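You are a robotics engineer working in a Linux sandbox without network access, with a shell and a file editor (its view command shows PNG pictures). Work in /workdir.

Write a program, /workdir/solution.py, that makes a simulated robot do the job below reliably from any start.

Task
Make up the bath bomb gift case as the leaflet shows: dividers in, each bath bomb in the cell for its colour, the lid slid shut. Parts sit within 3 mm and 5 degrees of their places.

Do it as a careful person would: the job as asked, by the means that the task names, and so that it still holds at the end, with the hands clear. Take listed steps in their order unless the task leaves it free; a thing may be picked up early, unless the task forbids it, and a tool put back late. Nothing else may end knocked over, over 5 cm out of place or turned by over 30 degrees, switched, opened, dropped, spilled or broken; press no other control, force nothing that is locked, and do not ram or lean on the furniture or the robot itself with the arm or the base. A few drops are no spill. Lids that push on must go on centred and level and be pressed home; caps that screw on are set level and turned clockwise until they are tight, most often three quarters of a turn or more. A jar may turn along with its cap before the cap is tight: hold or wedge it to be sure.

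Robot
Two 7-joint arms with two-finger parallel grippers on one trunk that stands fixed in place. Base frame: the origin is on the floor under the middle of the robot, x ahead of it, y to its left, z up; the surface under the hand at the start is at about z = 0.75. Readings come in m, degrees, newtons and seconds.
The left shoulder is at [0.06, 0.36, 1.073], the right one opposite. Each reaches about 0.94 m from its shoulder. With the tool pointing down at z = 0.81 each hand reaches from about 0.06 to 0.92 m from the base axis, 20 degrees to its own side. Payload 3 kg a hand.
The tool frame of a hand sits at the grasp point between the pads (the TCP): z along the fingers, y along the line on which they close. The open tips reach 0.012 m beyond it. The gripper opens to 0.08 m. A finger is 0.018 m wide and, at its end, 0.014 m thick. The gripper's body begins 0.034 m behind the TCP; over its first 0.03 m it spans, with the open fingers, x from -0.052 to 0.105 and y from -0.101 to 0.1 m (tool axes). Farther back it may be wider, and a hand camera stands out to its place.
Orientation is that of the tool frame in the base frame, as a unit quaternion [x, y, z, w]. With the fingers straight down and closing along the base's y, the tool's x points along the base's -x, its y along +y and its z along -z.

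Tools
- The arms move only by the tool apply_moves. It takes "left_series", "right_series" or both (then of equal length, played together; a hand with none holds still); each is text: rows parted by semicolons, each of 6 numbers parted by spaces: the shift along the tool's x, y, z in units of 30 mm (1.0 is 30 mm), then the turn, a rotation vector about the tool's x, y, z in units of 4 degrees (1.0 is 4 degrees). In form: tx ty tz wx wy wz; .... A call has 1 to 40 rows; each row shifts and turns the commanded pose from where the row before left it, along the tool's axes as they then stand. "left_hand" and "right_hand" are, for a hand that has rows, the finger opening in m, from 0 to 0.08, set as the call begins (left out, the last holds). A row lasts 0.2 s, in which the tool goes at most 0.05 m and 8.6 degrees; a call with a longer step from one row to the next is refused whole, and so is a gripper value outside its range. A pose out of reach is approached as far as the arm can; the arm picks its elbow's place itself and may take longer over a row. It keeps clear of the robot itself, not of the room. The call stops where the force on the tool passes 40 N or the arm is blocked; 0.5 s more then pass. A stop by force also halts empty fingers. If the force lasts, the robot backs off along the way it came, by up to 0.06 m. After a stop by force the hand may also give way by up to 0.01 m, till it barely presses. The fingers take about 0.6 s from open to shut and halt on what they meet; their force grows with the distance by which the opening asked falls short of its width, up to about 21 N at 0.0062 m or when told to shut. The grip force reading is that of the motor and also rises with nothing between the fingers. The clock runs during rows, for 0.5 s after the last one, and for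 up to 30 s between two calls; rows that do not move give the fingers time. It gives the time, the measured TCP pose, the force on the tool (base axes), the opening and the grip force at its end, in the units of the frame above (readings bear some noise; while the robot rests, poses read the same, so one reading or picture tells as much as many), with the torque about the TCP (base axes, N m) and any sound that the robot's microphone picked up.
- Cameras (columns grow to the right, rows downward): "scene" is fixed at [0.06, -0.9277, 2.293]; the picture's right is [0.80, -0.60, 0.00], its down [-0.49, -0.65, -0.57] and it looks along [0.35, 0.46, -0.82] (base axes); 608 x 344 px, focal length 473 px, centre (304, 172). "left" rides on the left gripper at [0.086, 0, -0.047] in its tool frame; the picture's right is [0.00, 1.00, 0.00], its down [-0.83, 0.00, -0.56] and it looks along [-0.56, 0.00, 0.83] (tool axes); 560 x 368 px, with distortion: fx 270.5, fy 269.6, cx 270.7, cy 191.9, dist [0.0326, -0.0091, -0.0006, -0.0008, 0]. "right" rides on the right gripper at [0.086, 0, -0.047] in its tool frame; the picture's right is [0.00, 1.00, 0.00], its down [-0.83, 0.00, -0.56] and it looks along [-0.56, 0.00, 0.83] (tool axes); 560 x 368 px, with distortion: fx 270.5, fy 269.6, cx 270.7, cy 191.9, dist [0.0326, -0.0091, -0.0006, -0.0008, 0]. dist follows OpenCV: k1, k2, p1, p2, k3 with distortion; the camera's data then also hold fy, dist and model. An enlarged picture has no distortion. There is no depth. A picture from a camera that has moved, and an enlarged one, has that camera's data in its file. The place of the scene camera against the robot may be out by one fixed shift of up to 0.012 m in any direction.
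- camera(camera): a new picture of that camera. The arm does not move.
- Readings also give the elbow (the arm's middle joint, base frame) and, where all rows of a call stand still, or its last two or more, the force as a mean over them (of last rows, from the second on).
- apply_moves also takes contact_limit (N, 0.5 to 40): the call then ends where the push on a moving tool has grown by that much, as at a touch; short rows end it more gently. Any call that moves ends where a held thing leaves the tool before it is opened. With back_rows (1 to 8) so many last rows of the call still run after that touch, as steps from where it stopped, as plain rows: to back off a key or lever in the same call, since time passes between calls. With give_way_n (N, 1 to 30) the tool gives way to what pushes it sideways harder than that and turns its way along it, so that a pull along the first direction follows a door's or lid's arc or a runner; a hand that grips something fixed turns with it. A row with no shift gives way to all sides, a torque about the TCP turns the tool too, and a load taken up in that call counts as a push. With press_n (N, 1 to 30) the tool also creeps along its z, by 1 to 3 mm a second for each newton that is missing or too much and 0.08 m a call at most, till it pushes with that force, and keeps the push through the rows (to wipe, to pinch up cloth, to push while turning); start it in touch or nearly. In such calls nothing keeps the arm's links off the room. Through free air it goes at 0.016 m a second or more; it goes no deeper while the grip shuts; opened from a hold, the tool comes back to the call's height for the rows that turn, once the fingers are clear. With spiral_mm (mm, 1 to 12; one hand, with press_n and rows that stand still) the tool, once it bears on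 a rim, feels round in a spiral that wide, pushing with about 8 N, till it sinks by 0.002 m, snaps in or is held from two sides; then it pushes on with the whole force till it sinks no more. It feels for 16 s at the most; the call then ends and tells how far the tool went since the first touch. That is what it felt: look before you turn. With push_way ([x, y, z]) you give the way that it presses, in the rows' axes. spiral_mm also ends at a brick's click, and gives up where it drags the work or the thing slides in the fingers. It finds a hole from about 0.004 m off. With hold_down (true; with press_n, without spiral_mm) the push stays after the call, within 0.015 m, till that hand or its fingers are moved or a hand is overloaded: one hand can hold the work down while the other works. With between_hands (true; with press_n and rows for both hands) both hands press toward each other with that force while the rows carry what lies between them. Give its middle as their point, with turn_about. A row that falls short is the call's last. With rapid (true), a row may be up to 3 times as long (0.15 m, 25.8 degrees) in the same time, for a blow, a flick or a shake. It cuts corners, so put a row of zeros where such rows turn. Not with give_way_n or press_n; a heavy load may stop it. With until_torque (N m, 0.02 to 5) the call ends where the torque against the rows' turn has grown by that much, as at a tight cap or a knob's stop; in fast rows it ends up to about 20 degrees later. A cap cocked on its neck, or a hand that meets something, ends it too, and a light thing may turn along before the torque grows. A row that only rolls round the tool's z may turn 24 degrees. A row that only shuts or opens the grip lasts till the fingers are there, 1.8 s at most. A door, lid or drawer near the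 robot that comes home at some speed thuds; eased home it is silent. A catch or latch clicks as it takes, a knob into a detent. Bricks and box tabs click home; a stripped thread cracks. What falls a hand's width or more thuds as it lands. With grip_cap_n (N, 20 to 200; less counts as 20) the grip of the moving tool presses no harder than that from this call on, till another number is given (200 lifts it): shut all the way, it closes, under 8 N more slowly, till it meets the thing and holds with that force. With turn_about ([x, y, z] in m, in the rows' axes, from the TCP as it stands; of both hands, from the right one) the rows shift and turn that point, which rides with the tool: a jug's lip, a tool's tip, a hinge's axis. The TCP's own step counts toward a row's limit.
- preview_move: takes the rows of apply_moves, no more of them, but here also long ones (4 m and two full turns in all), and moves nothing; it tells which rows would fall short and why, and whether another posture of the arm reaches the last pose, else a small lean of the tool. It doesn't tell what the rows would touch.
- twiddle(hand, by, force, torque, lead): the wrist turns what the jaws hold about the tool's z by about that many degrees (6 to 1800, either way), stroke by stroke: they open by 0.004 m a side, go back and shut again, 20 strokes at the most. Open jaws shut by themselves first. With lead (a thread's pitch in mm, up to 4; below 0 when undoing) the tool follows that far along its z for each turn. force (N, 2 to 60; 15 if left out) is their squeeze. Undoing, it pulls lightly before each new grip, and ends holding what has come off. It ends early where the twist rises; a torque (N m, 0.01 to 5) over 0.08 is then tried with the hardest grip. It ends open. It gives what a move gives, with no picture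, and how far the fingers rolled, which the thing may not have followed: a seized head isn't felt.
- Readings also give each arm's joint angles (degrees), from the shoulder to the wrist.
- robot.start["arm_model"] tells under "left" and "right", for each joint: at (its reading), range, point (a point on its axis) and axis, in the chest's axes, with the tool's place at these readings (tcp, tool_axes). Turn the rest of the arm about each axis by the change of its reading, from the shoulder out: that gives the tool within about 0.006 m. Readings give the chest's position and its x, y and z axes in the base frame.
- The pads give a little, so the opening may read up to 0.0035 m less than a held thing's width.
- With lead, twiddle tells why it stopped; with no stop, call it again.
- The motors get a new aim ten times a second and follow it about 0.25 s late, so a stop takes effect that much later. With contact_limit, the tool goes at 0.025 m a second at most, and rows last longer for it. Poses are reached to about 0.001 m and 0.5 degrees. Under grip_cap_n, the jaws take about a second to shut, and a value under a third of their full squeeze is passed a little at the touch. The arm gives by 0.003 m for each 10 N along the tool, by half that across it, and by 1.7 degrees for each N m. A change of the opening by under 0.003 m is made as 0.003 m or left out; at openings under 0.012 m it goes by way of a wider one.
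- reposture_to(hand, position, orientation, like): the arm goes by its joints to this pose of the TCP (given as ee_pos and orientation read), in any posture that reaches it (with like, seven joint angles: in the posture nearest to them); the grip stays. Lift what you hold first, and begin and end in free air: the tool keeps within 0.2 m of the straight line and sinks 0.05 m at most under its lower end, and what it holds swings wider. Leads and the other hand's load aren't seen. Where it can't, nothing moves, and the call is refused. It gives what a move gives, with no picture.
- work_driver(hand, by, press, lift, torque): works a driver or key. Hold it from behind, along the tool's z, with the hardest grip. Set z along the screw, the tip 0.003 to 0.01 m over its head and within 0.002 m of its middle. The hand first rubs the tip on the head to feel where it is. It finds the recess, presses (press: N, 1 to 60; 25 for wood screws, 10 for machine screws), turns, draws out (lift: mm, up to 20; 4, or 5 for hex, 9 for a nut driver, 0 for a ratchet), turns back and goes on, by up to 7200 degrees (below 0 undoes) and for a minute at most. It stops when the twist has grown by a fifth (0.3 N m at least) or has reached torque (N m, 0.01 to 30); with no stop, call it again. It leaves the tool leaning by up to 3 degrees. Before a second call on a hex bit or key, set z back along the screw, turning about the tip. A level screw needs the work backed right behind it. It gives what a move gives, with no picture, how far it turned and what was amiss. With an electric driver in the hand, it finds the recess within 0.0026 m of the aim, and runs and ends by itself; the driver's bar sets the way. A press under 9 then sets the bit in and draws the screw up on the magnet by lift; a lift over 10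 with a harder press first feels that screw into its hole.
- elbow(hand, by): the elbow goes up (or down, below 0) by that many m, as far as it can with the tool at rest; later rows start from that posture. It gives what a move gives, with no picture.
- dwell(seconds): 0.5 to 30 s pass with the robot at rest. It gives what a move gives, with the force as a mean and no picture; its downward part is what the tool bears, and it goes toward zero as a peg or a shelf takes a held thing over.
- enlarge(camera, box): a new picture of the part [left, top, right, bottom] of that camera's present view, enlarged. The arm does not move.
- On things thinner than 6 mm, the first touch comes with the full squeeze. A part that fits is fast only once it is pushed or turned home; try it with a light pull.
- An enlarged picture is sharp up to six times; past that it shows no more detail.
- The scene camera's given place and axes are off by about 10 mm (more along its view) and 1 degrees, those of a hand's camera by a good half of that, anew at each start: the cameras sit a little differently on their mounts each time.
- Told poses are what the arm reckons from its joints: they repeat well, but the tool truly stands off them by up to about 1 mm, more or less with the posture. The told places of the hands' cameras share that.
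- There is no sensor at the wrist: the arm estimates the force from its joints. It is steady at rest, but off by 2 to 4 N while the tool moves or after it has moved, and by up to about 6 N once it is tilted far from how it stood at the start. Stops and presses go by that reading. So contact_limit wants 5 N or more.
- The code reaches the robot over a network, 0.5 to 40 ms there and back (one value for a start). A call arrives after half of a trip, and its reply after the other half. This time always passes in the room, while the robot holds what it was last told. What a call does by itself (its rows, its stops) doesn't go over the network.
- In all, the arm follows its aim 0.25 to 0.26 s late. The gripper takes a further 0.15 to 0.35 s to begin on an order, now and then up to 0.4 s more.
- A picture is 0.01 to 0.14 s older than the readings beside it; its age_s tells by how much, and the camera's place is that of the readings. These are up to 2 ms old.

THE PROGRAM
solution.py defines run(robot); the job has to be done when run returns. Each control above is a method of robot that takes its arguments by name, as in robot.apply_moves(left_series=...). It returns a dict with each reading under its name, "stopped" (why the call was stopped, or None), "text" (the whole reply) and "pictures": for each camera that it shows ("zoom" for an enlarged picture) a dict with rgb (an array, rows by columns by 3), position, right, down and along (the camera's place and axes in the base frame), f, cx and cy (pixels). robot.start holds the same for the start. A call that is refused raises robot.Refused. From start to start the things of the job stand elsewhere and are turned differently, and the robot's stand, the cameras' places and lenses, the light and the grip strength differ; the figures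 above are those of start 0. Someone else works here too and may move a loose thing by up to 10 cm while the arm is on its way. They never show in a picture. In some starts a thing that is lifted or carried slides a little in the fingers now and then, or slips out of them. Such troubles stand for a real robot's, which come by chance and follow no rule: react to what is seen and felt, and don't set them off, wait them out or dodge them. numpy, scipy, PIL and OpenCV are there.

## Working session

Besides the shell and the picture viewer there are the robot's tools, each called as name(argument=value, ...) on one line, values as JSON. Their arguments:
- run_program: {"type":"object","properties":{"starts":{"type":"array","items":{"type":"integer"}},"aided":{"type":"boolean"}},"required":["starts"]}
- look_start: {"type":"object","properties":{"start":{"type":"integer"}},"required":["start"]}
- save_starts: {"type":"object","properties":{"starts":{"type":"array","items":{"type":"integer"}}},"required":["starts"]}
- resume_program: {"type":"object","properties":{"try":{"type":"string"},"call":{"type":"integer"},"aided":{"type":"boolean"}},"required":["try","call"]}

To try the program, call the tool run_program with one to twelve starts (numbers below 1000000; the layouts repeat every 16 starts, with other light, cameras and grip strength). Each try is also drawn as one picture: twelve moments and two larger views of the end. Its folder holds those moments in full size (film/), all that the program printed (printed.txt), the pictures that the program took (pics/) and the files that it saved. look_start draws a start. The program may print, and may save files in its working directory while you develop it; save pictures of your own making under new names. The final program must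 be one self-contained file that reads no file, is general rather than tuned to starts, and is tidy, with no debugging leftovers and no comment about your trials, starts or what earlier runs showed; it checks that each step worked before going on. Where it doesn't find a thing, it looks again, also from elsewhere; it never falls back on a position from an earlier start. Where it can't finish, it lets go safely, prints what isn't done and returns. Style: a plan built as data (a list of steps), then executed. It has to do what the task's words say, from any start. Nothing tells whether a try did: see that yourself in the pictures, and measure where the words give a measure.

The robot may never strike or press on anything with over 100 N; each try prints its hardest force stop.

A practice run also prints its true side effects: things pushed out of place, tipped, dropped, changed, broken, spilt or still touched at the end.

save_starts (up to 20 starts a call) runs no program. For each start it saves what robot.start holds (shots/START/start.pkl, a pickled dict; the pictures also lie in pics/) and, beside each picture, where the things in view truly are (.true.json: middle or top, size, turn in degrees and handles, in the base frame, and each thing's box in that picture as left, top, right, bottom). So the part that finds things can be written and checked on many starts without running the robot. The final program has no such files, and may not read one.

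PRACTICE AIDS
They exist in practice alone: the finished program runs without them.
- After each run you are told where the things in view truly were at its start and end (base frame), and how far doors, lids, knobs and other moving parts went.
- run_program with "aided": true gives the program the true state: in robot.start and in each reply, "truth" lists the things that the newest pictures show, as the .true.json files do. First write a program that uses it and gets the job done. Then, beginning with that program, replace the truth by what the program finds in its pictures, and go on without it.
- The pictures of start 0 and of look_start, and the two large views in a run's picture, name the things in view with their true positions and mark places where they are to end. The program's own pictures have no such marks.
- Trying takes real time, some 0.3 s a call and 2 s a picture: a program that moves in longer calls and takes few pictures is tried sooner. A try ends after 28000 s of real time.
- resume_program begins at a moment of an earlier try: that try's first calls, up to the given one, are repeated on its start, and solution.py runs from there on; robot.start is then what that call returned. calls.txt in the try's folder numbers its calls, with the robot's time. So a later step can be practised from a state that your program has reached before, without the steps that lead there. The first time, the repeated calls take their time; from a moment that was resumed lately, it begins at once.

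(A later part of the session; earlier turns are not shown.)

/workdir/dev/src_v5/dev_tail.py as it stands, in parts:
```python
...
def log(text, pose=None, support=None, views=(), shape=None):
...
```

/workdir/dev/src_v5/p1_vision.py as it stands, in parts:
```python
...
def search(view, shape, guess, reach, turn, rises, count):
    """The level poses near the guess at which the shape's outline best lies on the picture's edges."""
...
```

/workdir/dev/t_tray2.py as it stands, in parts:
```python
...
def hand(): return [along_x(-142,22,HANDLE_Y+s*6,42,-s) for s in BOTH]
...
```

run_program(starts=[89,90,91,92,93,94,95,96], aided=true)

```text
start 89: the program ran to its end; ended at 260 s after 199 calls; force stops 0; side effects: none; picture: runs/041_start89/film.png
truly, at the start (base frame, m): wooden gift case middle [0.761, 0.091, 0.781], turned -84.0 degrees; long divider middle [0.815, 0.35, 0.77], turned -92.0 degrees; short divider middle [0.871, 0.348, 0.77], turned -92.0 degrees; long divider middle [0.787, 0.351, 0.77], turned -92.0 degrees; short divider middle [0.843, 0.349, 0.77], turned -92.0 degrees; pink bath bomb middle [0.625, -0.13, 0.78], turned -85.0 degrees; pink bath bomb middle [0.631, -0.195, 0.78], turned -85.0 degrees; yellow bath bomb middle [0.637, -0.261, 0.78], turned -85.0 degrees; blue bath bomb middle [0.691, -0.124, 0.78], turned -85.0 degrees; yellow bath bomb middle [0.697, -0.189, 0.78], turned -85.0 degrees; pink bath bomb middle [0.703, -0.255, 0.78], turned -85.0 degrees; blue bath bomb middle [0.757, -0.118, 0.78], turned -85.0 degrees; blue bath bomb middle [0.763, -0.184, 0.78], turned -85.0 degrees; yellow bath bomb middle [0.708, -0.367, 0.772], turned 83.0 degrees; sliding lid middle [0.671, 0.358, 0.782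], turned -92.0 degrees; white kit tray middle [0.697, -0.189, 0.759], turned -85.0 degrees
truly, at the end (base frame, m): wooden gift case middle [0.64, 0.091, 0.781], turned -89.0 degrees; long divider middle [0.612, 0.091, 0.771], turned -89.0 degrees; short divider middle [0.64, 0.123, 0.771], turned 1.0 degrees; long divider middle [0.668, 0.092, 0.771], turned -89.0 degrees; short divider middle [0.64, 0.06, 0.771], turned 1.0 degrees; pink bath bomb middle [0.625, -0.13, 0.78], turned -85.0 degrees; pink bath bomb middle [0.631, -0.195, 0.78], turned -85.0 degrees; yellow bath bomb middle [0.637, -0.261, 0.78], turned -85.0 degrees; blue bath bomb middle [0.691, -0.124, 0.78], turned -85.0 degrees; yellow bath bomb middle [0.697, -0.189, 0.78], turned -85.0 degrees; pink bath bomb middle [0.703, -0.255, 0.78], turned -85.0 degrees; blue bath bomb middle [0.757, -0.118, 0.78], turned -85.0 degrees; blue bath bomb middle [0.763, -0.184, 0.78], turned -85.0 degrees; yellow bath bomb middle [0.708, -0.367, 0.772], turned 83.0 degrees; sliding lid middle [0.637, 0.357, 0.782], turned -92.0 degrees; grey kit tray middle [0.697, 0.353, 0.761], turned -92.0 degrees

start 90: the program ran to its end; ended at 280 s after 215 calls; force stops 0; side effects: none; picture: runs/041_start90/film.png
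truly, at the start (base frame, m): wooden gift case middle [0.802, -0.096, 0.781], turned -92.0 degrees; long divider middle [0.869, 0.165, 0.77], turned -90.0 degrees; short divider middle [0.925, 0.165, 0.77], turned -90.0 degrees; long divider middle [0.841, 0.165, 0.77], turned -90.0 degrees; short divider middle [0.897, 0.165, 0.77], turned -90.0 degrees; pink bath bomb middle [0.648, -0.281, 0.78], turned -89.0 degrees; pink bath bomb middle [0.649, -0.347, 0.78], turned -89.0 degrees; yellow bath bomb middle [0.651, -0.413, 0.78], turned -89.0 degrees; blue bath bomb middle [0.714, -0.28, 0.78], turned -89.0 degrees; yellow bath bomb middle [0.715, -0.346, 0.78], turned -89.0 degrees; pink bath bomb middle [0.725, -0.493, 0.772], turned -154.0 degrees; blue bath bomb middle [0.78, -0.278, 0.78], turned -89.0 degrees; blue bath bomb middle [0.781, -0.344, 0.78], turned -89.0 degrees; yellow bath bomb middle [0.849, -0.512, 0.772], turned 169.0 degrees; sliding lid middle [0.725, 0.167, 0.782], turned -90.0 degrees; grey kit tray middle [0.785, 0.165, 0.761], turned -90.0 degrees
truly, at the end (base frame, m): wooden gift case middle [0.688, -0.095, 0.781], turned -89.0 degrees; long divider middle [0.66, -0.096, 0.771], turned -89.0 degrees; short divider middle [0.688, -0.064, 0.771], turned 1.0 degrees; long divider middle [0.717, -0.095, 0.771], turned -89.0 degrees; short divider middle [0.689, -0.126, 0.771], turned 1.0 degrees; pink bath bomb middle [0.648, -0.281, 0.78], turned -89.0 degrees; pink bath bomb middle [0.649, -0.347, 0.78], turned -89.0 degrees; yellow bath bomb middle [0.651, -0.413, 0.78], turned -89.0 degrees; blue bath bomb middle [0.714, -0.28, 0.78], turned -89.0 degrees; yellow bath bomb middle [0.715, -0.346, 0.78], turned -89.0 degrees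; pink bath bomb middle [0.725, -0.493, 0.772], turned -154.0 degrees; blue bath bomb middle [0.78, -0.278, 0.78], turned -89.0 degrees; blue bath bomb middle [0.781, -0.344, 0.78], turned -89.0 degrees; yellow bath bomb middle [0.849, -0.512, 0.772], turned 169.0 degrees; sliding lid middle [0.624, 0.167, 0.782], turned -90.0 degrees; white kit tray middle [0.715, -0.346, 0.759], turned -89.0 degrees

start 91: the program ran to its end; ended at 251 s after 199 calls; force stops 0; side effects: none; picture: runs/041_start91/film.png
truly, at the start (base frame, m): wooden gift case middle [0.596, 0.107, 0.781], turned -84.0 degrees; long divider middle [0.669, 0.365, 0.77], turned -90.0 degrees; short divider middle [0.725, 0.365, 0.77], turned -90.0 degrees; long divider middle [0.641, 0.365, 0.77], turned -90.0 degrees; short divider middle [0.697, 0.365, 0.77], turned -90.0 degrees; pink bath bomb middle [0.479, -0.084, 0.78], turned -90.0 degrees; pink bath bomb middle [0.479, -0.15, 0.78], turned -90.0 degrees; yellow bath bomb middle [0.479, -0.216, 0.78], turned -90.0 degrees; blue bath bomb middle [0.545, -0.084, 0.78], turned -90.0 degrees; yellow bath bomb middle [0.545, -0.15, 0.78], turned -90.0 degrees; pink bath bomb middle [0.545, -0.216, 0.78], turned -90.0 degrees; blue bath bomb middle [0.611, -0.084, 0.78], turned -90.0 degrees; blue bath bomb middle [0.611, -0.15, 0.78], turned -90.0 degrees; yellow bath bomb middle [0.639, -0.302, 0.772], turned 48.0 degrees; sliding lid middle [0.525, 0.367, 0.782], turned -90.0 degrees; white kit tray middle [0.545, -0.15, 0.759], turned -90.0 degrees
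truly, at the end (base frame, m): wooden gift case middle [0.596, 0.108, 0.781], turned -83.0 degrees; long divider middle [0.568, 0.104, 0.771], turned -83.0 degrees; short divider middle [0.592, 0.139, 0.771], turned 7.0 degrees; long divider middle [0.624, 0.111, 0.771], turned -83.0 degrees; short divider middle [0.6, 0.077, 0.771], turned 7.0 degrees; pink bath bomb middle [0.479, -0.084, 0.78], turned -90.0 degrees; pink bath bomb middle [0.479, -0.15, 0.78], turned -90.0 degrees; yellow bath bomb middle [0.479, -0.216, 0.78], turned -90.0 degrees; blue bath bomb middle [0.545, -0.084, 0.78], turned -90.0 degrees; yellow bath bomb middle [0.545, -0.15, 0.78], turned -90.0 degrees; pink bath bomb middle [0.545, -0.216, 0.78], turned -90.0 degrees; blue bath bomb middle [0.611, -0.084, 0.78], turned -90.0 degrees; blue bath bomb middle [0.611, -0.15, 0.78], turned -90.0 degrees; yellow bath bomb middle [0.639, -0.302, 0.772], turned 48.0 degrees; sliding lid middle [0.492, 0.367, 0.782], turned -90.0 degrees; grey kit tray middle [0.551, 0.365, 0.761], turned -90.0 degrees

start 92: the program ran to its end; ended at 267 s after 215 calls; force stops 0; side effects: none; picture: runs/041_start92/film.png
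truly, at the start (base frame, m): wooden gift case middle [0.707, 0.049, 0.781], turned -93.0 degrees; long divider middle [0.769, 0.315, 0.77], turned -90.0 degrees; short divider middle [0.825, 0.315, 0.77], turned -90.0 degrees; long divider middle [0.741, 0.315, 0.77], turned -90.0 degrees; short divider middle [0.797, 0.315, 0.77], turned -90.0 degrees; pink bath bomb middle [0.587, -0.125, 0.78], turned -90.0 degrees; pink bath bomb middle [0.587, -0.191, 0.78], turned -90.0 degrees; yellow bath bomb middle [0.587, -0.257, 0.78], turned -90.0 degrees; blue bath bomb middle [0.653, -0.125, 0.78], turned -90.0 degrees; yellow bath bomb middle [0.718, -0.37, 0.772], turned 145.0 degrees; pink bath bomb middle [0.619, -0.344, 0.772], turned 100.0 degrees; blue bath bomb middle [0.719, -0.125, 0.78], turned -90.0 degrees; blue bath bomb middle [0.719, -0.191, 0.78], turned -90.0 degrees; yellow bath bomb middle [0.719, -0.257, 0.78], turned -90.0 degrees; sliding lid middle [0.625, 0.317, 0.782], turned -90.0 degrees; white kit tray middle [0.653, -0.191, 0.759], turned -90.0 degrees
truly, at the end (base frame, m): wooden gift case middle [0.671, 0.05, 0.781], turned -90.0 degrees; long divider middle [0.643, 0.05, 0.771], turned -90.0 degrees; short divider middle [0.671, 0.081, 0.771], turned 0.0 degrees; long divider middle [0.699, 0.05, 0.771], turned -90.0 degrees; short divider middle [0.671, 0.019, 0.771], turned 0.0 degrees; pink bath bomb middle [0.587, -0.125, 0.78], turned -90.0 degrees; pink bath bomb middle [0.587, -0.191, 0.78], turned -90.0 degrees; yellow bath bomb middle [0.587, -0.257, 0.78], turned -90.0 degrees; blue bath bomb middle [0.653, -0.125, 0.78], turned -90.0 degrees; yellow bath bomb middle [0.718, -0.37, 0.772], turned 145.0 degrees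; pink bath bomb middle [0.619, -0.344, 0.772], turned 100.0 degrees; blue bath bomb middle [0.719, -0.125, 0.78], turned -90.0 degrees; blue bath bomb middle [0.719, -0.191, 0.78], turned -90.0 degrees; yellow bath bomb middle [0.719, -0.257, 0.78], turned -90.0 degrees; sliding lid middle [0.591, 0.317, 0.782], turned -90.0 degrees; grey kit tray middle [0.651, 0.315, 0.761], turned -90.0 degrees

start 93: the program ran to its end; ended at 232 s after 175 calls; force stops 0; side effects: none; picture: runs/041_start93/film.png
truly, at the start (base frame, m): wooden gift case middle [0.59, 0.109, 0.781], turned -89.0 degrees; long divider middle [0.665, 0.368, 0.77], turned -89.0 degrees; short divider middle [0.721, 0.369, 0.77], turned -89.0 degrees; long divider middle [0.637, 0.367, 0.77], turned -89.0 degrees; short divider middle [0.693, 0.368, 0.77], turned -89.0 degrees; pink bath bomb middle [0.478, -0.07, 0.78], turned -88.0 degrees; pink bath bomb middle [0.48, -0.136, 0.78], turned -88.0 degrees; yellow bath bomb middle [0.482, -0.202, 0.78], turned -88.0 degrees; blue bath bomb middle [0.544, -0.068, 0.78], turned -88.0 degrees; yellow bath bomb middle [0.511, -0.302, 0.772], turned -73.0 degrees; pink bath bomb middle [0.548, -0.2, 0.78], turned -88.0 degrees; blue bath bomb middle [0.61, -0.066, 0.78], turned -88.0 degrees; blue bath bomb middle [0.612, -0.132, 0.78], turned -88.0 degrees; yellow bath bomb middle [0.608, -0.318, 0.772], turned -43.0 degrees; sliding lid middle [0.521, 0.367, 0.782], turned -89.0 degrees; white kit tray middle [0.546, -0.134, 0.759], turned -88.0 degrees
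truly, at the end (base frame, m): wooden gift case middle [0.59, 0.11, 0.781], turned -89.0 degrees; long divider middle [0.561, 0.109, 0.771], turned -89.0 degrees; short divider middle [0.589, 0.141, 0.771], turned 1.0 degrees; long divider middle [0.619, 0.11, 0.771], turned -89.0 degrees; short divider middle [0.591, 0.079, 0.771], turned 1.0 degrees; pink bath bomb middle [0.478, -0.07, 0.78], turned -88.0 degrees; pink bath bomb middle [0.48, -0.136, 0.78], turned -88.0 degrees; yellow bath bomb middle [0.482, -0.202, 0.78], turned -88.0 degrees; blue bath bomb middle [0.544, -0.068, 0.78], turned -88.0 degrees; yellow bath bomb middle [0.511, -0.302, 0.772], turned -73.0 degrees; pink bath bomb middle [0.548, -0.2, 0.78], turned -88.0 degrees; blue bath bomb middle [0.61, -0.066, 0.78], turned -88.0 degrees; blue bath bomb middle [0.612, -0.132, 0.78], turned -88.0 degrees; yellow bath bomb middle [0.608, -0.318, 0.772], turned -43.0 degrees; sliding lid middle [0.487, 0.366, 0.782], turned -88.0 degrees; grey kit tray middle [0.547, 0.365, 0.761], turned -88.0 degrees

start 94: the program ran to its end; ended at 248 s after 193 calls; force stops 0; side effects: none; picture: runs/041_start94/film.png
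truly, at the start (base frame, m): wooden gift case middle [0.732, -0.101, 0.781], turned -98.0 degrees; long divider middle [0.766, 0.183, 0.77], turned -88.0 degrees; short divider middle [0.822, 0.184, 0.77], turned -88.0 degrees; long divider middle [0.738, 0.182, 0.77], turned -88.0 degrees; short divider middle [0.794, 0.183, 0.77], turned -88.0 degrees; pink bath bomb middle [0.565, -0.306, 0.78], turned -92.0 degrees; pink bath bomb middle [0.562, -0.372, 0.78], turned -92.0 degrees; yellow bath bomb middle [0.56, -0.438, 0.78], turned -92.0 degrees; blue bath bomb middle [0.631, -0.309, 0.78], turned -92.0 degrees; yellow bath bomb middle [0.667, -0.571, 0.772], turned -166.0 degrees; pink bath bomb middle [0.626, -0.44, 0.78], turned -92.0 degrees; blue bath bomb middle [0.697, -0.311, 0.78], turned -92.0 degrees; blue bath bomb middle [0.694, -0.377, 0.78], turned -92.0 degrees; yellow bath bomb middle [0.692, -0.443, 0.78], turned -92.0 degrees; sliding lid middle [0.622, 0.181, 0.782], turned -88.0 degrees; white kit tray middle [0.628, -0.374, 0.759], turned -92.0 degrees
truly, at the end (base frame, m): wooden gift case middle [0.685, -0.101, 0.781], turned -89.0 degrees; long divider middle [0.657, -0.101, 0.771], turned -89.0 degrees; short divider middle [0.685, -0.07, 0.771], turned 1.0 degrees; long divider middle [0.714, -0.101, 0.771], turned -89.0 degrees; short divider middle [0.686, -0.132, 0.771], turned 1.0 degrees; pink bath bomb middle [0.565, -0.306, 0.78], turned -92.0 degrees; pink bath bomb middle [0.562, -0.372, 0.78], turned -92.0 degrees; yellow bath bomb middle [0.56, -0.438, 0.78], turned -92.0 degrees; blue bath bomb middle [0.631, -0.309, 0.78], turned -92.0 degrees; yellow bath bomb middle [0.667, -0.571, 0.772], turned -166.0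 degrees; pink bath bomb middle [0.626, -0.44, 0.78], turned -92.0 degrees; blue bath bomb middle [0.697, -0.311, 0.78], turned -92.0 degrees; blue bath bomb middle [0.694, -0.377, 0.78], turned -92.0 degrees; yellow bath bomb middle [0.692, -0.443, 0.78], turned -92.0 degrees; sliding lid middle [0.588, 0.18, 0.782], turned -88.0 degrees; white kit tray middle [0.628, -0.374, 0.759], turned -92.0 degrees

start 95: the program ran to its end; ended at 289 s after 242 calls; force stops 0; side effects: none; picture: runs/041_start95/film.png
truly, at the start (base frame, m): wooden gift case middle [0.71, -0.096, 0.781], turned -93.0 degrees; long divider middle [0.768, 0.198, 0.77], turned -87.0 degrees; short divider middle [0.824, 0.201, 0.77], turned -87.0 degrees; long divider middle [0.74, 0.196, 0.77], turned -87.0 degrees; short divider middle [0.796, 0.199, 0.77], turned -87.0 degrees; pink bath bomb middle [0.562, -0.279, 0.78], turned -86.0 degrees; pink bath bomb middle [0.567, -0.345, 0.78], turned -86.0 degrees; yellow bath bomb middle [0.572, -0.41, 0.78], turned -86.0 degrees; blue bath bomb middle [0.628, -0.274, 0.78], turned -86.0 degrees; yellow bath bomb middle [0.619, -0.503, 0.772], turned 127.0 degrees; pink bath bomb middle [0.638, -0.405, 0.78], turned -86.0 degrees; blue bath bomb middle [0.694, -0.269, 0.78], turned -86.0 degrees; blue bath bomb middle [0.699, -0.334, 0.78], turned -86.0 degrees; yellow bath bomb middle [0.749, -0.509, 0.772], turned -70.0 degrees; sliding lid middle [0.624, 0.191, 0.782], turned -87.0 degrees; white kit tray middle [0.633, -0.34, 0.759], turned -86.0 degrees
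truly, at the end (base frame, m): wooden gift case middle [0.686, -0.096, 0.781], turned -90.0 degrees; long divider middle [0.658, -0.096, 0.771], turned -90.0 degrees; short divider middle [0.686, -0.064, 0.771], turned 0.0 degrees; long divider middle [0.714, -0.095, 0.771], turned -90.0 degrees; short divider middle [0.686, -0.127, 0.771], turned 0.0 degrees; pink bath bomb middle [0.562, -0.279, 0.78], turned -86.0 degrees; pink bath bomb middle [0.567, -0.345, 0.78], turned -86.0 degrees; yellow bath bomb middle [0.572, -0.41, 0.78], turned -86.0 degrees; blue bath bomb middle [0.628, -0.274, 0.78], turned -86.0 degrees; yellow bath bomb middle [0.619, -0.503, 0.772], turned 127.0 degrees; pink bath bomb middle [0.638, -0.405, 0.78], turned -86.0 degrees; blue bath bomb middle [0.694, -0.269, 0.78], turned -86.0 degrees; blue bath bomb middle [0.699, -0.334, 0.78], turned -86.0 degrees; yellow bath bomb middle [0.749, -0.509, 0.772], turned -70.0 degrees; sliding lid middle [0.59, 0.19, 0.782], turned -86.0 degrees; white kit tray middle [0.633, -0.34, 0.759], turned -86.0 degrees

start 96: the program ran to its end; ended at 523 s after 431 calls; force stops 0; side effects: none; picture: runs/041_start96/film.png
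truly, at the start (base frame, m): wooden gift case middle [0.753, -0.115, 0.781], turned -90.0 degrees; long divider middle [0.769, 0.165, 0.77], turned -90.0 degrees; short divider middle [0.825, 0.165, 0.77], turned -90.0 degrees; long divider middle [0.741, 0.165, 0.77], turned -90.0 degrees; short divider middle [0.797, 0.165, 0.77], turned -90.0 degrees; pink bath bomb middle [0.585, -0.283, 0.78], turned -90.0 degrees; pink bath bomb middle [0.584, -0.349, 0.78], turned -90.0 degrees; yellow bath bomb middle [0.584, -0.415, 0.78], turned -90.0 degrees; blue bath bomb middle [0.651, -0.283, 0.78], turned -90.0 degrees; yellow bath bomb middle [0.65, -0.349, 0.78], turned -90.0 degrees; pink bath bomb middle [0.65, -0.415, 0.78], turned -90.0 degrees; blue bath bomb middle [0.717, -0.283, 0.78], turned -90.0 degrees; blue bath bomb middle [0.716, -0.415, 0.78], turned 153.0 degrees; yellow bath bomb middle [0.689, -0.52, 0.772], turned 134.0 degrees; sliding lid middle [0.625, 0.168, 0.782], turned -90.0 degrees; grey kit tray middle [0.685, 0.165, 0.761], turned -90.0 degrees
truly, at the end (base frame, m): wooden gift case middle [0.676, -0.114, 0.781], turned -90.0 degrees; long divider middle [0.648, -0.114, 0.777], turned -90.0 degrees; short divider middle [0.793, 0.178, 0.77], turned -88.0 degrees; long divider middle [0.705, -0.113, 0.771], turned -90.0 degrees; short divider middle [0.765, 0.151, 0.77], turned -88.0 degrees; pink bath bomb middle [0.585, -0.283, 0.78], turned -90.0 degrees; pink bath bomb middle [0.584, -0.349, 0.78], turned -90.0 degrees; yellow bath bomb middle [0.584, -0.415, 0.78], turned -90.0 degrees; blue bath bomb middle [0.651, -0.283, 0.78], turned -90.0 degrees; yellow bath bomb middle [0.65, -0.349, 0.78], turned -90.0 degrees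; pink bath bomb middle [0.65, -0.415, 0.78], turned -90.0 degrees; blue bath bomb middle [0.717, -0.283, 0.78], turned -90.0 degrees; blue bath bomb middle [0.716, -0.415, 0.78], turned 153.0 degrees; yellow bath bomb middle [0.689, -0.52, 0.772], turned 134.0 degrees; sliding lid middle [0.592, 0.173, 0.782], turned -88.0 degrees; white kit tray middle [0.65, -0.349, 0.759], turned -90.0 degrees
fit the right short divider: the divider jammed in its slots
fit the right short divider: the divider slid in the fingers
fit the right short divider: the divider jammed in its slots
fit the right short divider: the divider jammed in its slots
fit the right short divider: the divider jammed in its slots
Not done: fit the right short divider; fit the left short divider
```

```bash
cd /workdir; cat > dev/t_watch.py <<'EOF'
import sys,re,glob,numpy as np
rows=[]
for run in sorted(glob.glob('/workdir/runs/'+sys.argv[1])):
    L=open(run+'/log.txt').read().split('\n')
    for i,l in enumerate(L):
        m=re.match(r'watch \[([^\]]*)\] (\S+) .*sup (\S+)\s+#(\d+)',l)
        if m:
            r=[float(x) for x in m.group(1).split()]; e,b=float(m.group(2)),float(m.group(3)); rows.append((min(r),e,b))
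            if min(r)<-5: print(run[-11:],m.group(4),r,e,b,L[i+1][:40] if 'STUCK' in L[i+1] else '')
        if 'OPENING' in l or 'STUCK' in l or re.search(r'TRUTH in hand.*divider.* ([2-9]|\d\d)$',l): print('   ',run[-11:],l.strip()[:100])
rows=np.array(rows); print(len(rows),'expected support pct',np.percentile(rows[:,1],(0,2,10,50)).round(2))
EOF
python3 dev/t_watch.py '041*'
```

```text
041_start91 015 [-6.5, 0.2] 0.5 0.58 
    041_start96 TRUTH in hand short divider [-16.0, 0.0, -2.0] 12
    041_start96 TRUTH in hand short divider [-15.0, -0.0, -4.0] 20
    041_start96 STUCK the divider jammed in its slots
    041_start96 TRUTH in hand short divider [-11.0, 0.0, 16.0] 11
    041_start96 OPENING says slid 3.1 3.5
041_start96 046 [3.9, -30.6] 0.39 0.61 STUCK the divider slid in the fingers
    041_start96 STUCK the divider slid in the fingers
    041_start96 TRUTH in hand short divider [-16.0, -0.0, -2.0] 12
    041_start96 TRUTH in hand short divider [-16.0, -0.0, -4.0] 19
    041_start96 STUCK the divider jammed in its slots
    041_start96 TRUTH in hand short divider [-26.0, 0.0, -4.0] 11
    041_start96 TRUTH in hand short divider [-25.0, 1.0, -8.0] 20
    041_start96 STUCK the divider jammed in its slots
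    041_start96 TRUTH in hand short divider [-28.0, 0.0, -4.0] 12
    041_start96 TRUTH in hand short divider [-26.0, 0.0, -8.0] 20
    041_start96 STUCK the divider jammed in its slots
103 expected support pct [0.39 0.5  0.54 0.68]
```

```bash
cd /workdir; ls; wc -l src/*; ls runs | tail -12; cat dev/build.sh; cat dev/lg.sh
```

```text
dev
pics
runs
shots
solution.py
src
start0
v
   88 src/dev_tail.py
  185 src/p0_base.py
  230 src/p1_vision.py
  165 src/p2_arm.py
  625 src/p3_job.py
   49 src/p4_plan.py
 1342 total
038_start71
039_start74
039_start81
040_start71
041_start89
041_start90
041_start91
041_start92
041_start93
041_start94
041_start95
041_start96
#!/bin/bash
# build.sh dev|final [extra files]
cd /workdir
if [ "$1" = final ]; then cat src/p[0-9]_*.py | grep -v '#DEV' > solution.py
else shift; cat src/p[0-9]_*.py src/dev_tail.py "$@" > solution.py; fi
python3 -c "import ast;ast.parse(open('solution.py').read())" && wc -l solution.py
#!/bin/bash
# lg.sh run-glob [from-pattern]
for r in /workdir/runs/$1; do echo "## $r"; sed -n "/${2:-=====}/,\$p" $r/log.txt | grep -v -e '^      align' | grep -v -P '^   mv(?!.*STOP)' | sed 's/  */ /g' | cut -c1-${W:-170}; done
```

```bash
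cd /workdir; cat src/p0_base.py src/p1_vision.py
```

```text
"""Make up the bath bomb gift case: dividers in, bombs in their cells, lid slid shut.

Lengths are in mm and angles in degrees. A pose is a 4x4 matrix. A thing's own frame has
X away from the robot, Y to the left (toward the open end of the case) and Z up.
"""
import cv2
import numpy as np
from numpy.linalg import inv, norm
from scipy.spatial.transform import Rotation


# ---------------------------------------------------------------- poses

def nudge(x=0.0, y=0.0, z=0.0, rx=0.0, ry=0.0, rz=0.0):
    """The pose with this shift and this rotation vector."""
    pose = np.eye(4)
    pose[:3, :3] = Rotation.from_rotvec([rx, ry, rz], degrees=True).as_matrix()
    pose[:3, 3] = x, y, z
    return pose


def gap(a, b):
    """The shift and rotation vector that lead from pose a to pose b, in a's axes."""
    step = inv(a) @ b
    return np.r_[step[:3, 3], Rotation.from_matrix(step[:3, :3]).as_rotvec(degrees=True)]


def carry(pose, points):
    return np.asarray(points, float) @ pose[:3, :3].T + pose[:3, 3]


def heading(pose):
    return np.degrees(np.arctan2(-pose[0, 1], pose[1, 1]))


def raised(pose, by):
    return nudge(z=by) @ pose


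def down(x, y, z, yaw=0.0):
    """A tool pose with the fingers straight down; at yaw 0 they close along Y."""
    return nudge(x, y, z, rz=yaw) @ nudge(ry=180)


# ---------------------------------------------------------------- the kit

TABLE = 750.0
BOTH = (1, -1)
FLOOR, LINER, LEDGE, RIM = 5.0, 35.0, 53.0, 63.0
SLOT_X, SLOT_Y, SLOT_WIDTH = 28.25, 31.25, 5.2
CELL_X, CELL_Y = 56.5, 62.5
DIVIDER_HEIGHT = 32.0
BOMB_RADIUS = 22.5
HANDLE_Y = 94.5
WOOD = np.array([1.26, 1.0, 0.64])
COLOURS = {"pink": (349, 17, 0.18), "blue": (201, 13, 0.18), "yellow": (55, 14, 0.42)}  # hue, spread, saturation
CELLS = {"pink": ((1, 0), (-1, 1), (0, -1)),  # as the leaflet shows them, in steps along X and Y from the middle
         "blue": ((0, 0), (1, 1), (-1, -1)),
         "yellow": ((0, 1), (-1, 0), (1, -1))}
FILLING = [(colour, cell) for colour, cells in CELLS.items() for cell in cells]


class Shape:
    """A thing as solid boxes, which hide, and straight edges, which are fitted to pictures.

    An edge is its two ends and the way to its lighter side, if that is known; the tint is the mix of
    colours in which that side is lighter. The outline, made of level edges, serves to search by.
    """

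    def __init__(self, boxes, outline, details, tint):
        self.boxes = np.sort(np.array(boxes, float), axis=1)
        self.outline = np.array(outline, float)
        self.tint = np.array(tint, np.float32)
        samples = []
        for a, b, lit in np.array(outline + details, float):
            count = max(2, int(norm(b - a) / 3.5))
            samples += [(a + (b - a) * (k + 0.5) / count, (b - a) / count, lit) for k in range(count)]
        self.points, self.along, self.lit = np.array(samples).transpose(1, 0, 2)


def along_x(x0, x1, y, z, lit=0):
    return (x0, y, z), (x1, y, z), (0, lit, 0)


def along_y(x, y0, y1, z, lit=0):
    return (x, y0, z), (x, y1, z), (lit, 0, 0)


def upright(x, y, z0, z1, lit=(0, 0, 0)):
    return (x, y, z0), (x, y, z1), lit


def case_shape(dividers):
    """The case with none, some or all four of its dividers in."""
    boxes = [((-94, -103, 0), (94, -99, RIM))]
    outline = [along_x(-92, 92, -103, RIM, 1), along_x(-84, 84, -99, RIM, -1),
               along_x(-85, 85, 103, LEDGE, -1), along_x(-84, 84, 95, LEDGE, 1)]
    details = [along_x(-84, 84, -95, LEDGE, -1)]
    for s in BOTH:
        boxes += [((s * 86, -103, 0), (s * 94, 103, LEDGE)), ((s * 90, -103, 0), (s * 94, 103, RIM)),
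                  ((s * 86, -103, 58.3), (s * 94, 85, RIM)), ((-94, s * 95, 0), (94, s * 103, LEDGE)),
                  ((s * 83, -95, 0), (s * 86, 95, LINER - 2)), ((-86, s * 92, 0), (86, s * 95, LINER - 2))]
        outline += [along_y(s * 94, -101, 101, RIM, -s), along_y(s * 86, -97, 83, RIM, s)]
        details += [along_y(s * 90, 87, 101, RIM, s)]
        details += [upright(s * 94, t * 103, 3, LEDGE) for t in BOTH]
        if not dividers:
            for a, b in ((-80, -34), (-22, 22), (34, 80)):
                details += [along_x(a, b, s * 92, LINER - 0.3, s), along_y(s * 83, a * 1.1, b * 1.1, LINER - 0.3, s)]
            for t in BOTH:
                for u in BOTH:
                    details += [upright(s * 83, t * SLOT_Y + u * SLOT_WIDTH / 2, 8, LINER - 2, (0, u, 0)),
                                upright(t * SLOT_X + u * SLOT_WIDTH / 2, s * 92, 8, LINER - 2, (u, 0, 0))]
        if dividers == 4:
            top = FLOOR + DIVIDER_HEIGHT
            boxes += [((s * SLOT_X - 2, -95, 0), (s * SLOT_X + 2, 95, top)),
                      ((-86, s * SLOT_Y - 2, 0), (86, s * SLOT_Y + 2, top))]
            for a, b in ((-80, -34), (-22, 22), (34, 80)):
                outline += [along_y(s * SLOT_X + t * 2, a * 1.1, b * 1.1, top, -t) for t in BOTH]
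                outline += [along_x(a, b, s * SLOT_Y + t * 2, top, -t) for t in BOTH]
    return Shape(boxes, outline, details, PALE)


def divider_shape(half, notches_up):
    """A divider that stands along Y, with its origin in the middle of its top."""
    notch, low, high = (SLOT_Y, -15, -2) if notches_up else (SLOT_X, -30, -17)
    runs = ((2 - half, -36), (-26.5, 26.5), (36, half - 2)) if notches_up else ((2 - half, half - 2),)
    outline = [along_y(s * 2, a, b, 0, -s) for s in BOTH for a, b in runs]
    details = []
    for s in BOTH:
        details += [along_x(-1.6, 1.6, s * y, z)
                    for y, z in ((half - 1.2, 0), (half, -1.2), (half, 1.2 - DIVIDER_HEIGHT))]
        details += [along_y(s * 2, a, b, -DIVIDER_HEIGHT, -s) for a, b in ((-54, -34), (-22, 22), (34, 54))]
        for t in BOTH:
            details += [upright(s * 2, t * half, top - 7, top, (0, -t, 0)) for top in (-2, -9, -16, -23)]
            details += [upright(s * 2, t * notch + u * SLOT_WIDTH / 2, low, high, (0, u, 0)) for u in BOTH]
    shape = Shape([((-2, -half, -DIVIDER_HEIGHT), (2, half, 0))], outline, details, WARM)
    shape.half = half
    shape.hold = down(0, half - 73, -14, -90)  # off the middle, so that the camera sees the near end
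    return shape


def bomb_shape(eye, in_cell=False):
    """The contour of a bomb about its middle, as seen from the eye.

    In a cell it is seen from above, where its belt adds to it, and it is lighter than its ground.
    """
    radius = BOMB_RADIUS + 0.4 * in_cell
    near = radius ** 2 / norm(eye)
    facing = Rotation.align_vectors([eye], [(0, 0, 1)])[0]
    ring = facing.apply([carry(nudge(rz=angle), (np.sqrt(radius ** 2 - near ** 2), 0, near))
                         for angle in range(0, 360, 12)])
    edges = [(a, b, -(a + b) / 2 / radius * in_cell) for a, b in zip(ring, np.roll(ring, 1, axis=0))]
    return Shape([((-1, -1, -1), (1, 1, 1))], [], edges, (0.33, 0.33, 0.33))


def lid_shape():
    """The handle and the gold frame of the clear lid, about the middle of its underside."""
    outline = [along_x(-82, 82, HANDLE_Y + s * 6, 20, -s) for s in BOTH]
    outline += [along_y(s * 84, HANDLE_Y - 5, HANDLE_Y + 5, 20, -s) for s in BOTH]
    outline += [along_y(s * 80 + t * 0.9, -93, 84, 4, -t) for s in BOTH for t in BOTH]
    outline += [along_x(-76, 76, -97.1 + t * 0.9, 4, -t) for t in BOTH]
    details = [upright(s * 84, HANDLE_Y + t * 6, 6, 18) for s in BOTH for t in BOTH]
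    return Shape([((-84, HANDLE_Y - 6, 4), (84, HANDLE_Y + 6, 20))], outline, details, WARM)


def tray_shape():
    """The rim of the dark tray that holds the dividers and the lid."""
    outline = [along_y(s * 160.5, -112, 112, 18, s) for s in BOTH] + [along_x(-147, 147, s * 125, 18, s) for s in BOTH]
    return Shape([((-160, -125, 0), (160, 125, 4))], outline, [], REDDISH)


PALE, WARM, REDDISH = (0.1, 0.4, 0.5), (1, 0, -0.3), (1, 0, -0.8)
CASES = [case_shape(dividers) for dividers in range(5)]
LONG, SHORT = divider_shape(94.3, True), divider_shape(85.3, False)
DIVIDERS = {  # the shape, where along X its holder is on the tray, and its seat in the case
    "far long": (LONG, 56, nudge(SLOT_X, 0, FLOOR + DIVIDER_HEIGHT)),
    "near long": (LONG, 84, nudge(-SLOT_X, 0, FLOOR + DIVIDER_HEIGHT)),
    "right short": (SHORT, 112, nudge(0, -SLOT_Y, FLOOR + DIVIDER_HEIGHT, rz=90)),
    "left short": (SHORT, 140, nudge(0, SLOT_Y, FLOOR + DIVIDER_HEIGHT, rz=90))}
LID, TRAY = lid_shape(), tray_shape()
LID_ON_TRAY = nudge(-60, 1.5, 22)
BOMB_BOX = np.array([((-21, -21, -21), (21, 21, 21))])
HAND_BOXES = np.array([((-32, -101, -200), (32, 101, -34)), ((-55, -17, -200), (105, 17, -34)),
                       ((-12, -25, -40), (12, 25, 12))])


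# ---------------------------------------------------------------- seeing

LEVEL = (30, 30, 1.0, 0.1, 0.1, 10)
FLAT = (30, 30, 0.05, 0.05, 0.05, 10)
FREE = (30, 30, 30, 3, 3, 10)


def hides(boxes, eye, points):
    """Which of the points lie behind one of the boxes, seen from the eye."""
    ray = (points - eye)[:, None] + 1e-9
    a, b = (boxes[:, 0] + 0.25 - eye) / ray, (boxes[:, 1] - 0.25 - eye) / ray
    enter, leave = np.minimum(a, b).max(2), np.maximum(a, b).min(2)
    return ((enter < leave) & (enter < 1) & (leave > 0)).any(1)


def sample(image, pixels):
    flat = pixels.reshape(len(pixels), -1, 2).astype(np.float32)
    values = cv2.remap(image, flat, None, cv2.INTER_CUBIC, borderMode=cv2.BORDER_REPLICATE)
    return values.reshape(pixels.shape[:-1] + image.shape[2:])


def camera_pose(picture):
    pose = nudge(*1000 * np.asarray(picture["position"]))
    pose[:3, :3] = Rotation.from_matrix(np.c_[picture["right"], picture["down"], picture["along"]]).as_matrix()
    return pose


class View:
    """An undistorted picture from a hand's camera. arm.eye corrects the told place of the camera."""

    def __init__(self, picture, arm):
        self.arm = arm
        self.rgb = picture["rgb"]
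        self.focal = picture["f"]
        self.centre = np.array([picture["cx"], picture["cy"]]) - 0.5
        self.size = np.array(self.rgb.shape[1::-1])
        self.told = camera_pose(picture)
        self.tool = self.told @ inv(arm.mount)
        self.tone = np.log(self.rgb.astype(np.float32) + 15)
        inner = arm.opening / 2
        fingers = [((-x, s * (inner - 2), -60), (x, s * (inner + width), z))
                   for s in BOTH for x, width, z in ((12, 20, 14), (16, 55, -6))]
        self.blockers = [(self.tool, np.sort(np.array(fingers), axis=1))]

    @property
    def camera(self):
        return self.told @ self.arm.eye

    def project(self, points):
        """The pixels of these points, and the pixels per mm there."""
        local = carry(inv(self.camera), points)
        scale = self.focal / np.maximum(local[..., 2], 1.0)
        return local[..., :2] * scale[..., None] + self.centre, scale

    def shows(self, points, margin=3.0):
        pixels, _ = self.project(points)
        seen = ((pixels > margin) & (pixels < self.size - 1 - margin)).all(1)
        for pose, boxes in self.blockers:
            back = inv(pose)
            seen &= ~hides(boxes, carry(back, self.camera[:3, 3]), carry(back, points))
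        return seen

    def edges(self, shape, pose, radius):
        """For the shape's points in view: their numbers, the edge found near each, its normal, the pixels
        per mm, and how far that edge is to be trusted (0 to 1)."""
        points = carry(pose, shape.points)
        pixels, scale = self.project(points)
        tangent = self.project(carry(pose, shape.points + shape.along))[0] - pixels
        lit = self.project(carry(pose, shape.points + shape.lit))[0] - pixels
        seen = self.shows(points) & (norm(tangent, axis=1) > 0.25 * scale * norm(shape.along, axis=1))
        seen &= ~hides(shape.boxes, carry(inv(pose), self.camera[:3, 3]), shape.points)
        which = np.flatnonzero(seen)
        pixels, scale, tangent, lit = pixels[which], scale[which], tangent[which], lit[which]
        normal = np.c_[-tangent[:, 1], tangent[:, 0]] / norm(tangent, axis=1)[:, None]
        if not len(which):
            return which, pixels, normal, scale, np.zeros(0)
        blur = max(0.8, 0.2 * np.median(scale))
        image = cv2.GaussianBlur(self.tone, (0, 0), blur)
        step = np.maximum(radius * scale, 2.0) / 12
        across = np.arange(-13, 14)[:, None, None] * (step[:, None] * normal)[:, None, None]
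        taps = pixels[:, None, None] + across + np.linspace(-0.5, 0.5, 7)[:, None] * tangent[:, None, None]
        half = 0.6 * normal[:, None, None]
        rise = (sample(image, taps + half) - sample(image, taps - half)).mean(2)
        slope = norm(rise, axis=2)
        grain = np.percentile(norm(image[::4, 1::4] - image[::4, :-1:4], axis=2), 30)
        trust = slope ** 2 / (slope ** 2 + (2 * grain + 0.015 / blur) ** 2)
        trust *= np.where((rise @ shape.tint) * (lit * normal).sum(1)[:, None] < 0, 0.4, 1.0)
        trust = trust[:, 1:-1] * (slope[:, 1:-1] >= slope[:, :-2]) * (slope[:, 1:-1] > slope[:, 2:])
        best, row = (trust * np.exp(-0.5 * (np.arange(-12, 13) / 12) ** 2)).argmax(1), np.arange(len(which))
        a, b, c = slope[row, best], slope[row, best + 1], slope[row, best + 2]
        shift = (best - 12 + np.clip(0.5 * (a - c) / (a - 2 * b + c - 1e-9), -1, 1)) * step
        return which, pixels + shift[:, None] * normal, normal, scale, trust[row, best]


def solve(misses, x, play, tolerance, trust=1.0):
    """Robust least squares from x on; play is how far each number may stray from zero."""
    play = np.maximum(np.asarray(play, float), 1e-4)
    slopes = np.array([(misses(x + 0.01 * unit) - misses(x)) / 0.01 for unit in np.eye(len(x))])
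    for _ in range(5):
        miss = misses(x)
        weighted = slopes * trust / (1 + (miss / tolerance) ** 2)
        x = x - np.linalg.solve(weighted @ slopes.T + np.diag(play ** -2), weighted @ miss + x / play ** 2)
    return x


def refine(view, shape, pose, play=LEVEL, radii=(2.5, 1.5, 1.0)):
    """Fit the shape's edges to the view. Gives the pose and the share of its edges that is borne out."""
    x = np.zeros(6)
    for radius in radii:
        which, hit, normal, scale, trust = view.edges(shape, pose @ nudge(*x), radius)
        if trust.sum() < 3:
            return pose, 0.0

        def misses(x):
            return ((view.project(carry(pose @ nudge(*x), shape.points[which]))[0] - hit) * normal).sum(1) / scale

        x = solve(misses, x, play, radius / 4, trust)
    return pose @ nudge(*x), np.mean(trust * (abs(misses(x)) < np.maximum(0.6, 0.8 / scale)))


def search(view, shape, guess, reach, turn, rises, count):
    """The level poses near the guess at which the shape's outline best lies on the picture's edges."""
    cell = 1.0 if reach < 25 else 1.5
    span = int(reach / cell)
    rim = np.ceil(abs(shape.outline[:, :2, :2]).max((0, 1)) / cell).astype(int) + 10
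    size = 2 * (span + rim) + 1
    lens = np.c_[np.eye(3)[:, :2] * view.focal, np.r_[view.centre, 1], np.zeros(3)] @ inv(view.camera)
    scale = view.project(guess[:3, 3])[1]
    image = cv2.GaussianBlur(view.tone @ shape.tint, (0, 0), max(0.5, 0.4 * scale * cell))
    peaks = []
    for rise in rises:
        for yaw in np.linspace(-turn, turn, 2 * int(np.ceil(turn)) + 1):
            base = nudge(*guess[:2, 3], guess[2, 3] + rise, rz=heading(guess) + yaw)
            score = np.zeros((2 * span + 1, 2 * span + 1), np.float32)
            for z in np.unique(shape.outline[:, 0, 2]):
                grid = np.array([[cell, 0, -cell * (size[0] // 2)], [0, cell, -cell * (size[1] // 2)],
                                 [0, 0, z], [0, 0, 1]])
                flat = cv2.warpPerspective(image, lens @ base @ grid, tuple(size), borderMode=cv2.BORDER_REPLICATE,
                                           flags=cv2.INTER_LINEAR | cv2.WARP_INVERSE_MAP)
                slopes = (cv2.blur(cv2.Sobel(flat, cv2.CV_32F, 0, 1, ksize=1), (7, 1)),
                          cv2.blur(cv2.Sobel(flat, cv2.CV_32F, 1, 0, ksize=1), (1, 7)))
                slopes = [slope / (abs(slope) + 0.2) for slope in slopes]
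                for a, b, lit in shape.outline[shape.outline[:, 0, 2] == z]:
                    axis = int(a[0] == b[0])
                    length = int((b[axis] - a[axis]) / cell) | 1
                    col, row = np.round((a + b)[:2] / 2 / cell).astype(int) + rim
                    summed = cv2.blur(slopes[axis], (1, length) if axis else (length, 1))
                    score += lit.sum() * length * summed[row:row + 2 * span + 1, col:col + 2 * span + 1]
            for _ in range(count):
                _, top, _, (col, row) = cv2.minMaxLoc(score)
                peaks.append((top, base @ nudge((col - span) * cell, (row - span) * cell)))
                cv2.circle(score, (col, row), 3, -1e6, -1)
    best = []
    for _, pose in sorted(peaks, key=lambda peak: -peak[0]):
        if len(best) < count and all(norm(other[:3, 3] - pose[:3, 3]) > 2.9 for other in best):
            best.append(pose)
    return best


def locate(view, shape, guess, reach, turn, play=LEVEL, rises=(0,), count=4):
    """Search, then fit. Gives the best pose and its share of edges borne out."""
    fits = [refine(view, shape, pose, play) for pose in search(view, shape, guess, reach, turn, rises, count)]
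    return max(fits, key=lambda fit: fit[1])


def sweep(view, shape, poses, play, count=4):
    """Fit the shape from those of many poses at which it best lies on the picture's edges."""
    poses = np.array(poses)
    middle = poses[len(poses) // 2]
    facing = ~hides(shape.boxes, carry(inv(middle), view.camera[:3, 3]), shape.points)
    points, ends = (np.concatenate([carry(pose, part[facing]) for pose in poses])
                    for part in (shape.points, shape.points + shape.along))
    pixels, scale = view.project(points)
    tangent = view.project(ends)[0] - pixels
    reach = max(1.0, 0.5 * np.median(scale))
    across = reach * np.c_[-tangent[:, 1], tangent[:, 0]] / norm(tangent, axis=1)[:, None]
    image = cv2.GaussianBlur(view.tone, (0, 0), reach)
    a, b = (sample(image, (pixels + s * across).reshape(len(poses), -1, 2)) for s in BOTH)
    slope, seen = norm(a - b, axis=2), view.shows(points).reshape(len(poses), -1)
    score = (seen * slope / (slope + 0.1)).sum(1) / (seen.sum(1) + 10)
    fits = []
    points = points.reshape(len(poses), -1, 3)
    for _ in range(count):
        best = score.argmax()
        fits.append(refine(view, shape, poses[best], play, (1.5, 1.0, 1.0)))
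        score[norm(points - points[best], axis=2).max(1) < 2.5] = 0
    return max(fits, key=lambda fit: fit[1])


def fit_bomb(view, guesses, play=(10, 10, 5), radii=(3, 2, 1.5, 1), in_cell=False):
    """The middle of a bomb, as best fitted from one of these guesses, and the share of its contour borne out."""
    fits = [refine(view, bomb_shape(view.camera[:3, 3] - guess, in_cell), nudge(*guess), play + (0, 0, 0), radii)
            for guess in guesses]
    pose, support = max(fits, key=lambda fit: fit[1])
    return pose[:3, 3], support


def bombs_in(view, height=TABLE + 27):
    """The colour and middle of each bomb in the picture that lies at about this height."""
    rays = np.dstack(np.meshgrid(*map(np.arange, view.size))) - view.centre
    rays = np.dstack([rays / view.focal, np.ones(rays.shape[:2])]) @ view.camera[:3, :3].T
    depth = (height - view.camera[2, 3]) / np.minimum(rays[..., 2], -0.1)
    balanced = (view.rgb * view.arm.balance / 255).astype(np.float32)
    scale = view.focal / np.median(depth)
    soft = cv2.GaussianBlur(balanced, (0, 0), 1.3 * scale)
    speck = np.ones((int(7 * scale) | 1,) * 2, np.uint8)
    hue, saturation, value = cv2.split(cv2.cvtColor(soft, cv2.COLOR_RGB2HSV))
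    bombs = []
    for colour, (middle, spread, least) in COLOURS.items():
        mask = (abs((hue - middle + 180) % 360 - 180) < spread) & (saturation > least) & (value > 0.1)
        mask = cv2.morphologyEx(mask.astype(np.uint8), cv2.MORPH_CLOSE, speck)
        inside = cv2.distanceTransform(mask, cv2.DIST_L2, 5) * depth / view.focal
        while inside.max() > 0.55 * BOMB_RADIUS:
            col, row = cv2.minMaxLoc(inside)[3]
            cv2.circle(inside, (col, row), int(1.2 * BOMB_RADIUS * view.focal / depth[row, col]), 0, -1)
            guess = view.camera[:3, 3] + rays[row, col] * depth[row, col]
            centre, support = fit_bomb(view, [guess], radii=(5, 3, 2, 1.5))
            ring = bomb_shape(view.camera[:3, 3] - centre).points
            within, around = (sample(mask, view.project(centre + k * ring)[0]).mean() for k in (0.75, 1.25))
            if support + within - around > 1.1 and all(norm(centre - other) > 30 for _, other in bombs):
                bombs.append((colour, centre))
    return bombs


def balance(views, case):
    """Gains that give the inside of the empty case its true colour."""
    mouth = carry(case, [(x, y, RIM) for x in range(-84, 85, 4) for y in range(-96, 97, 4)])
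    gains = WOOD / np.mean([sample(view.rgb, view.project(mouth)[0]) for view in views], axis=(0, 1))
    return gains / gains[1]
```

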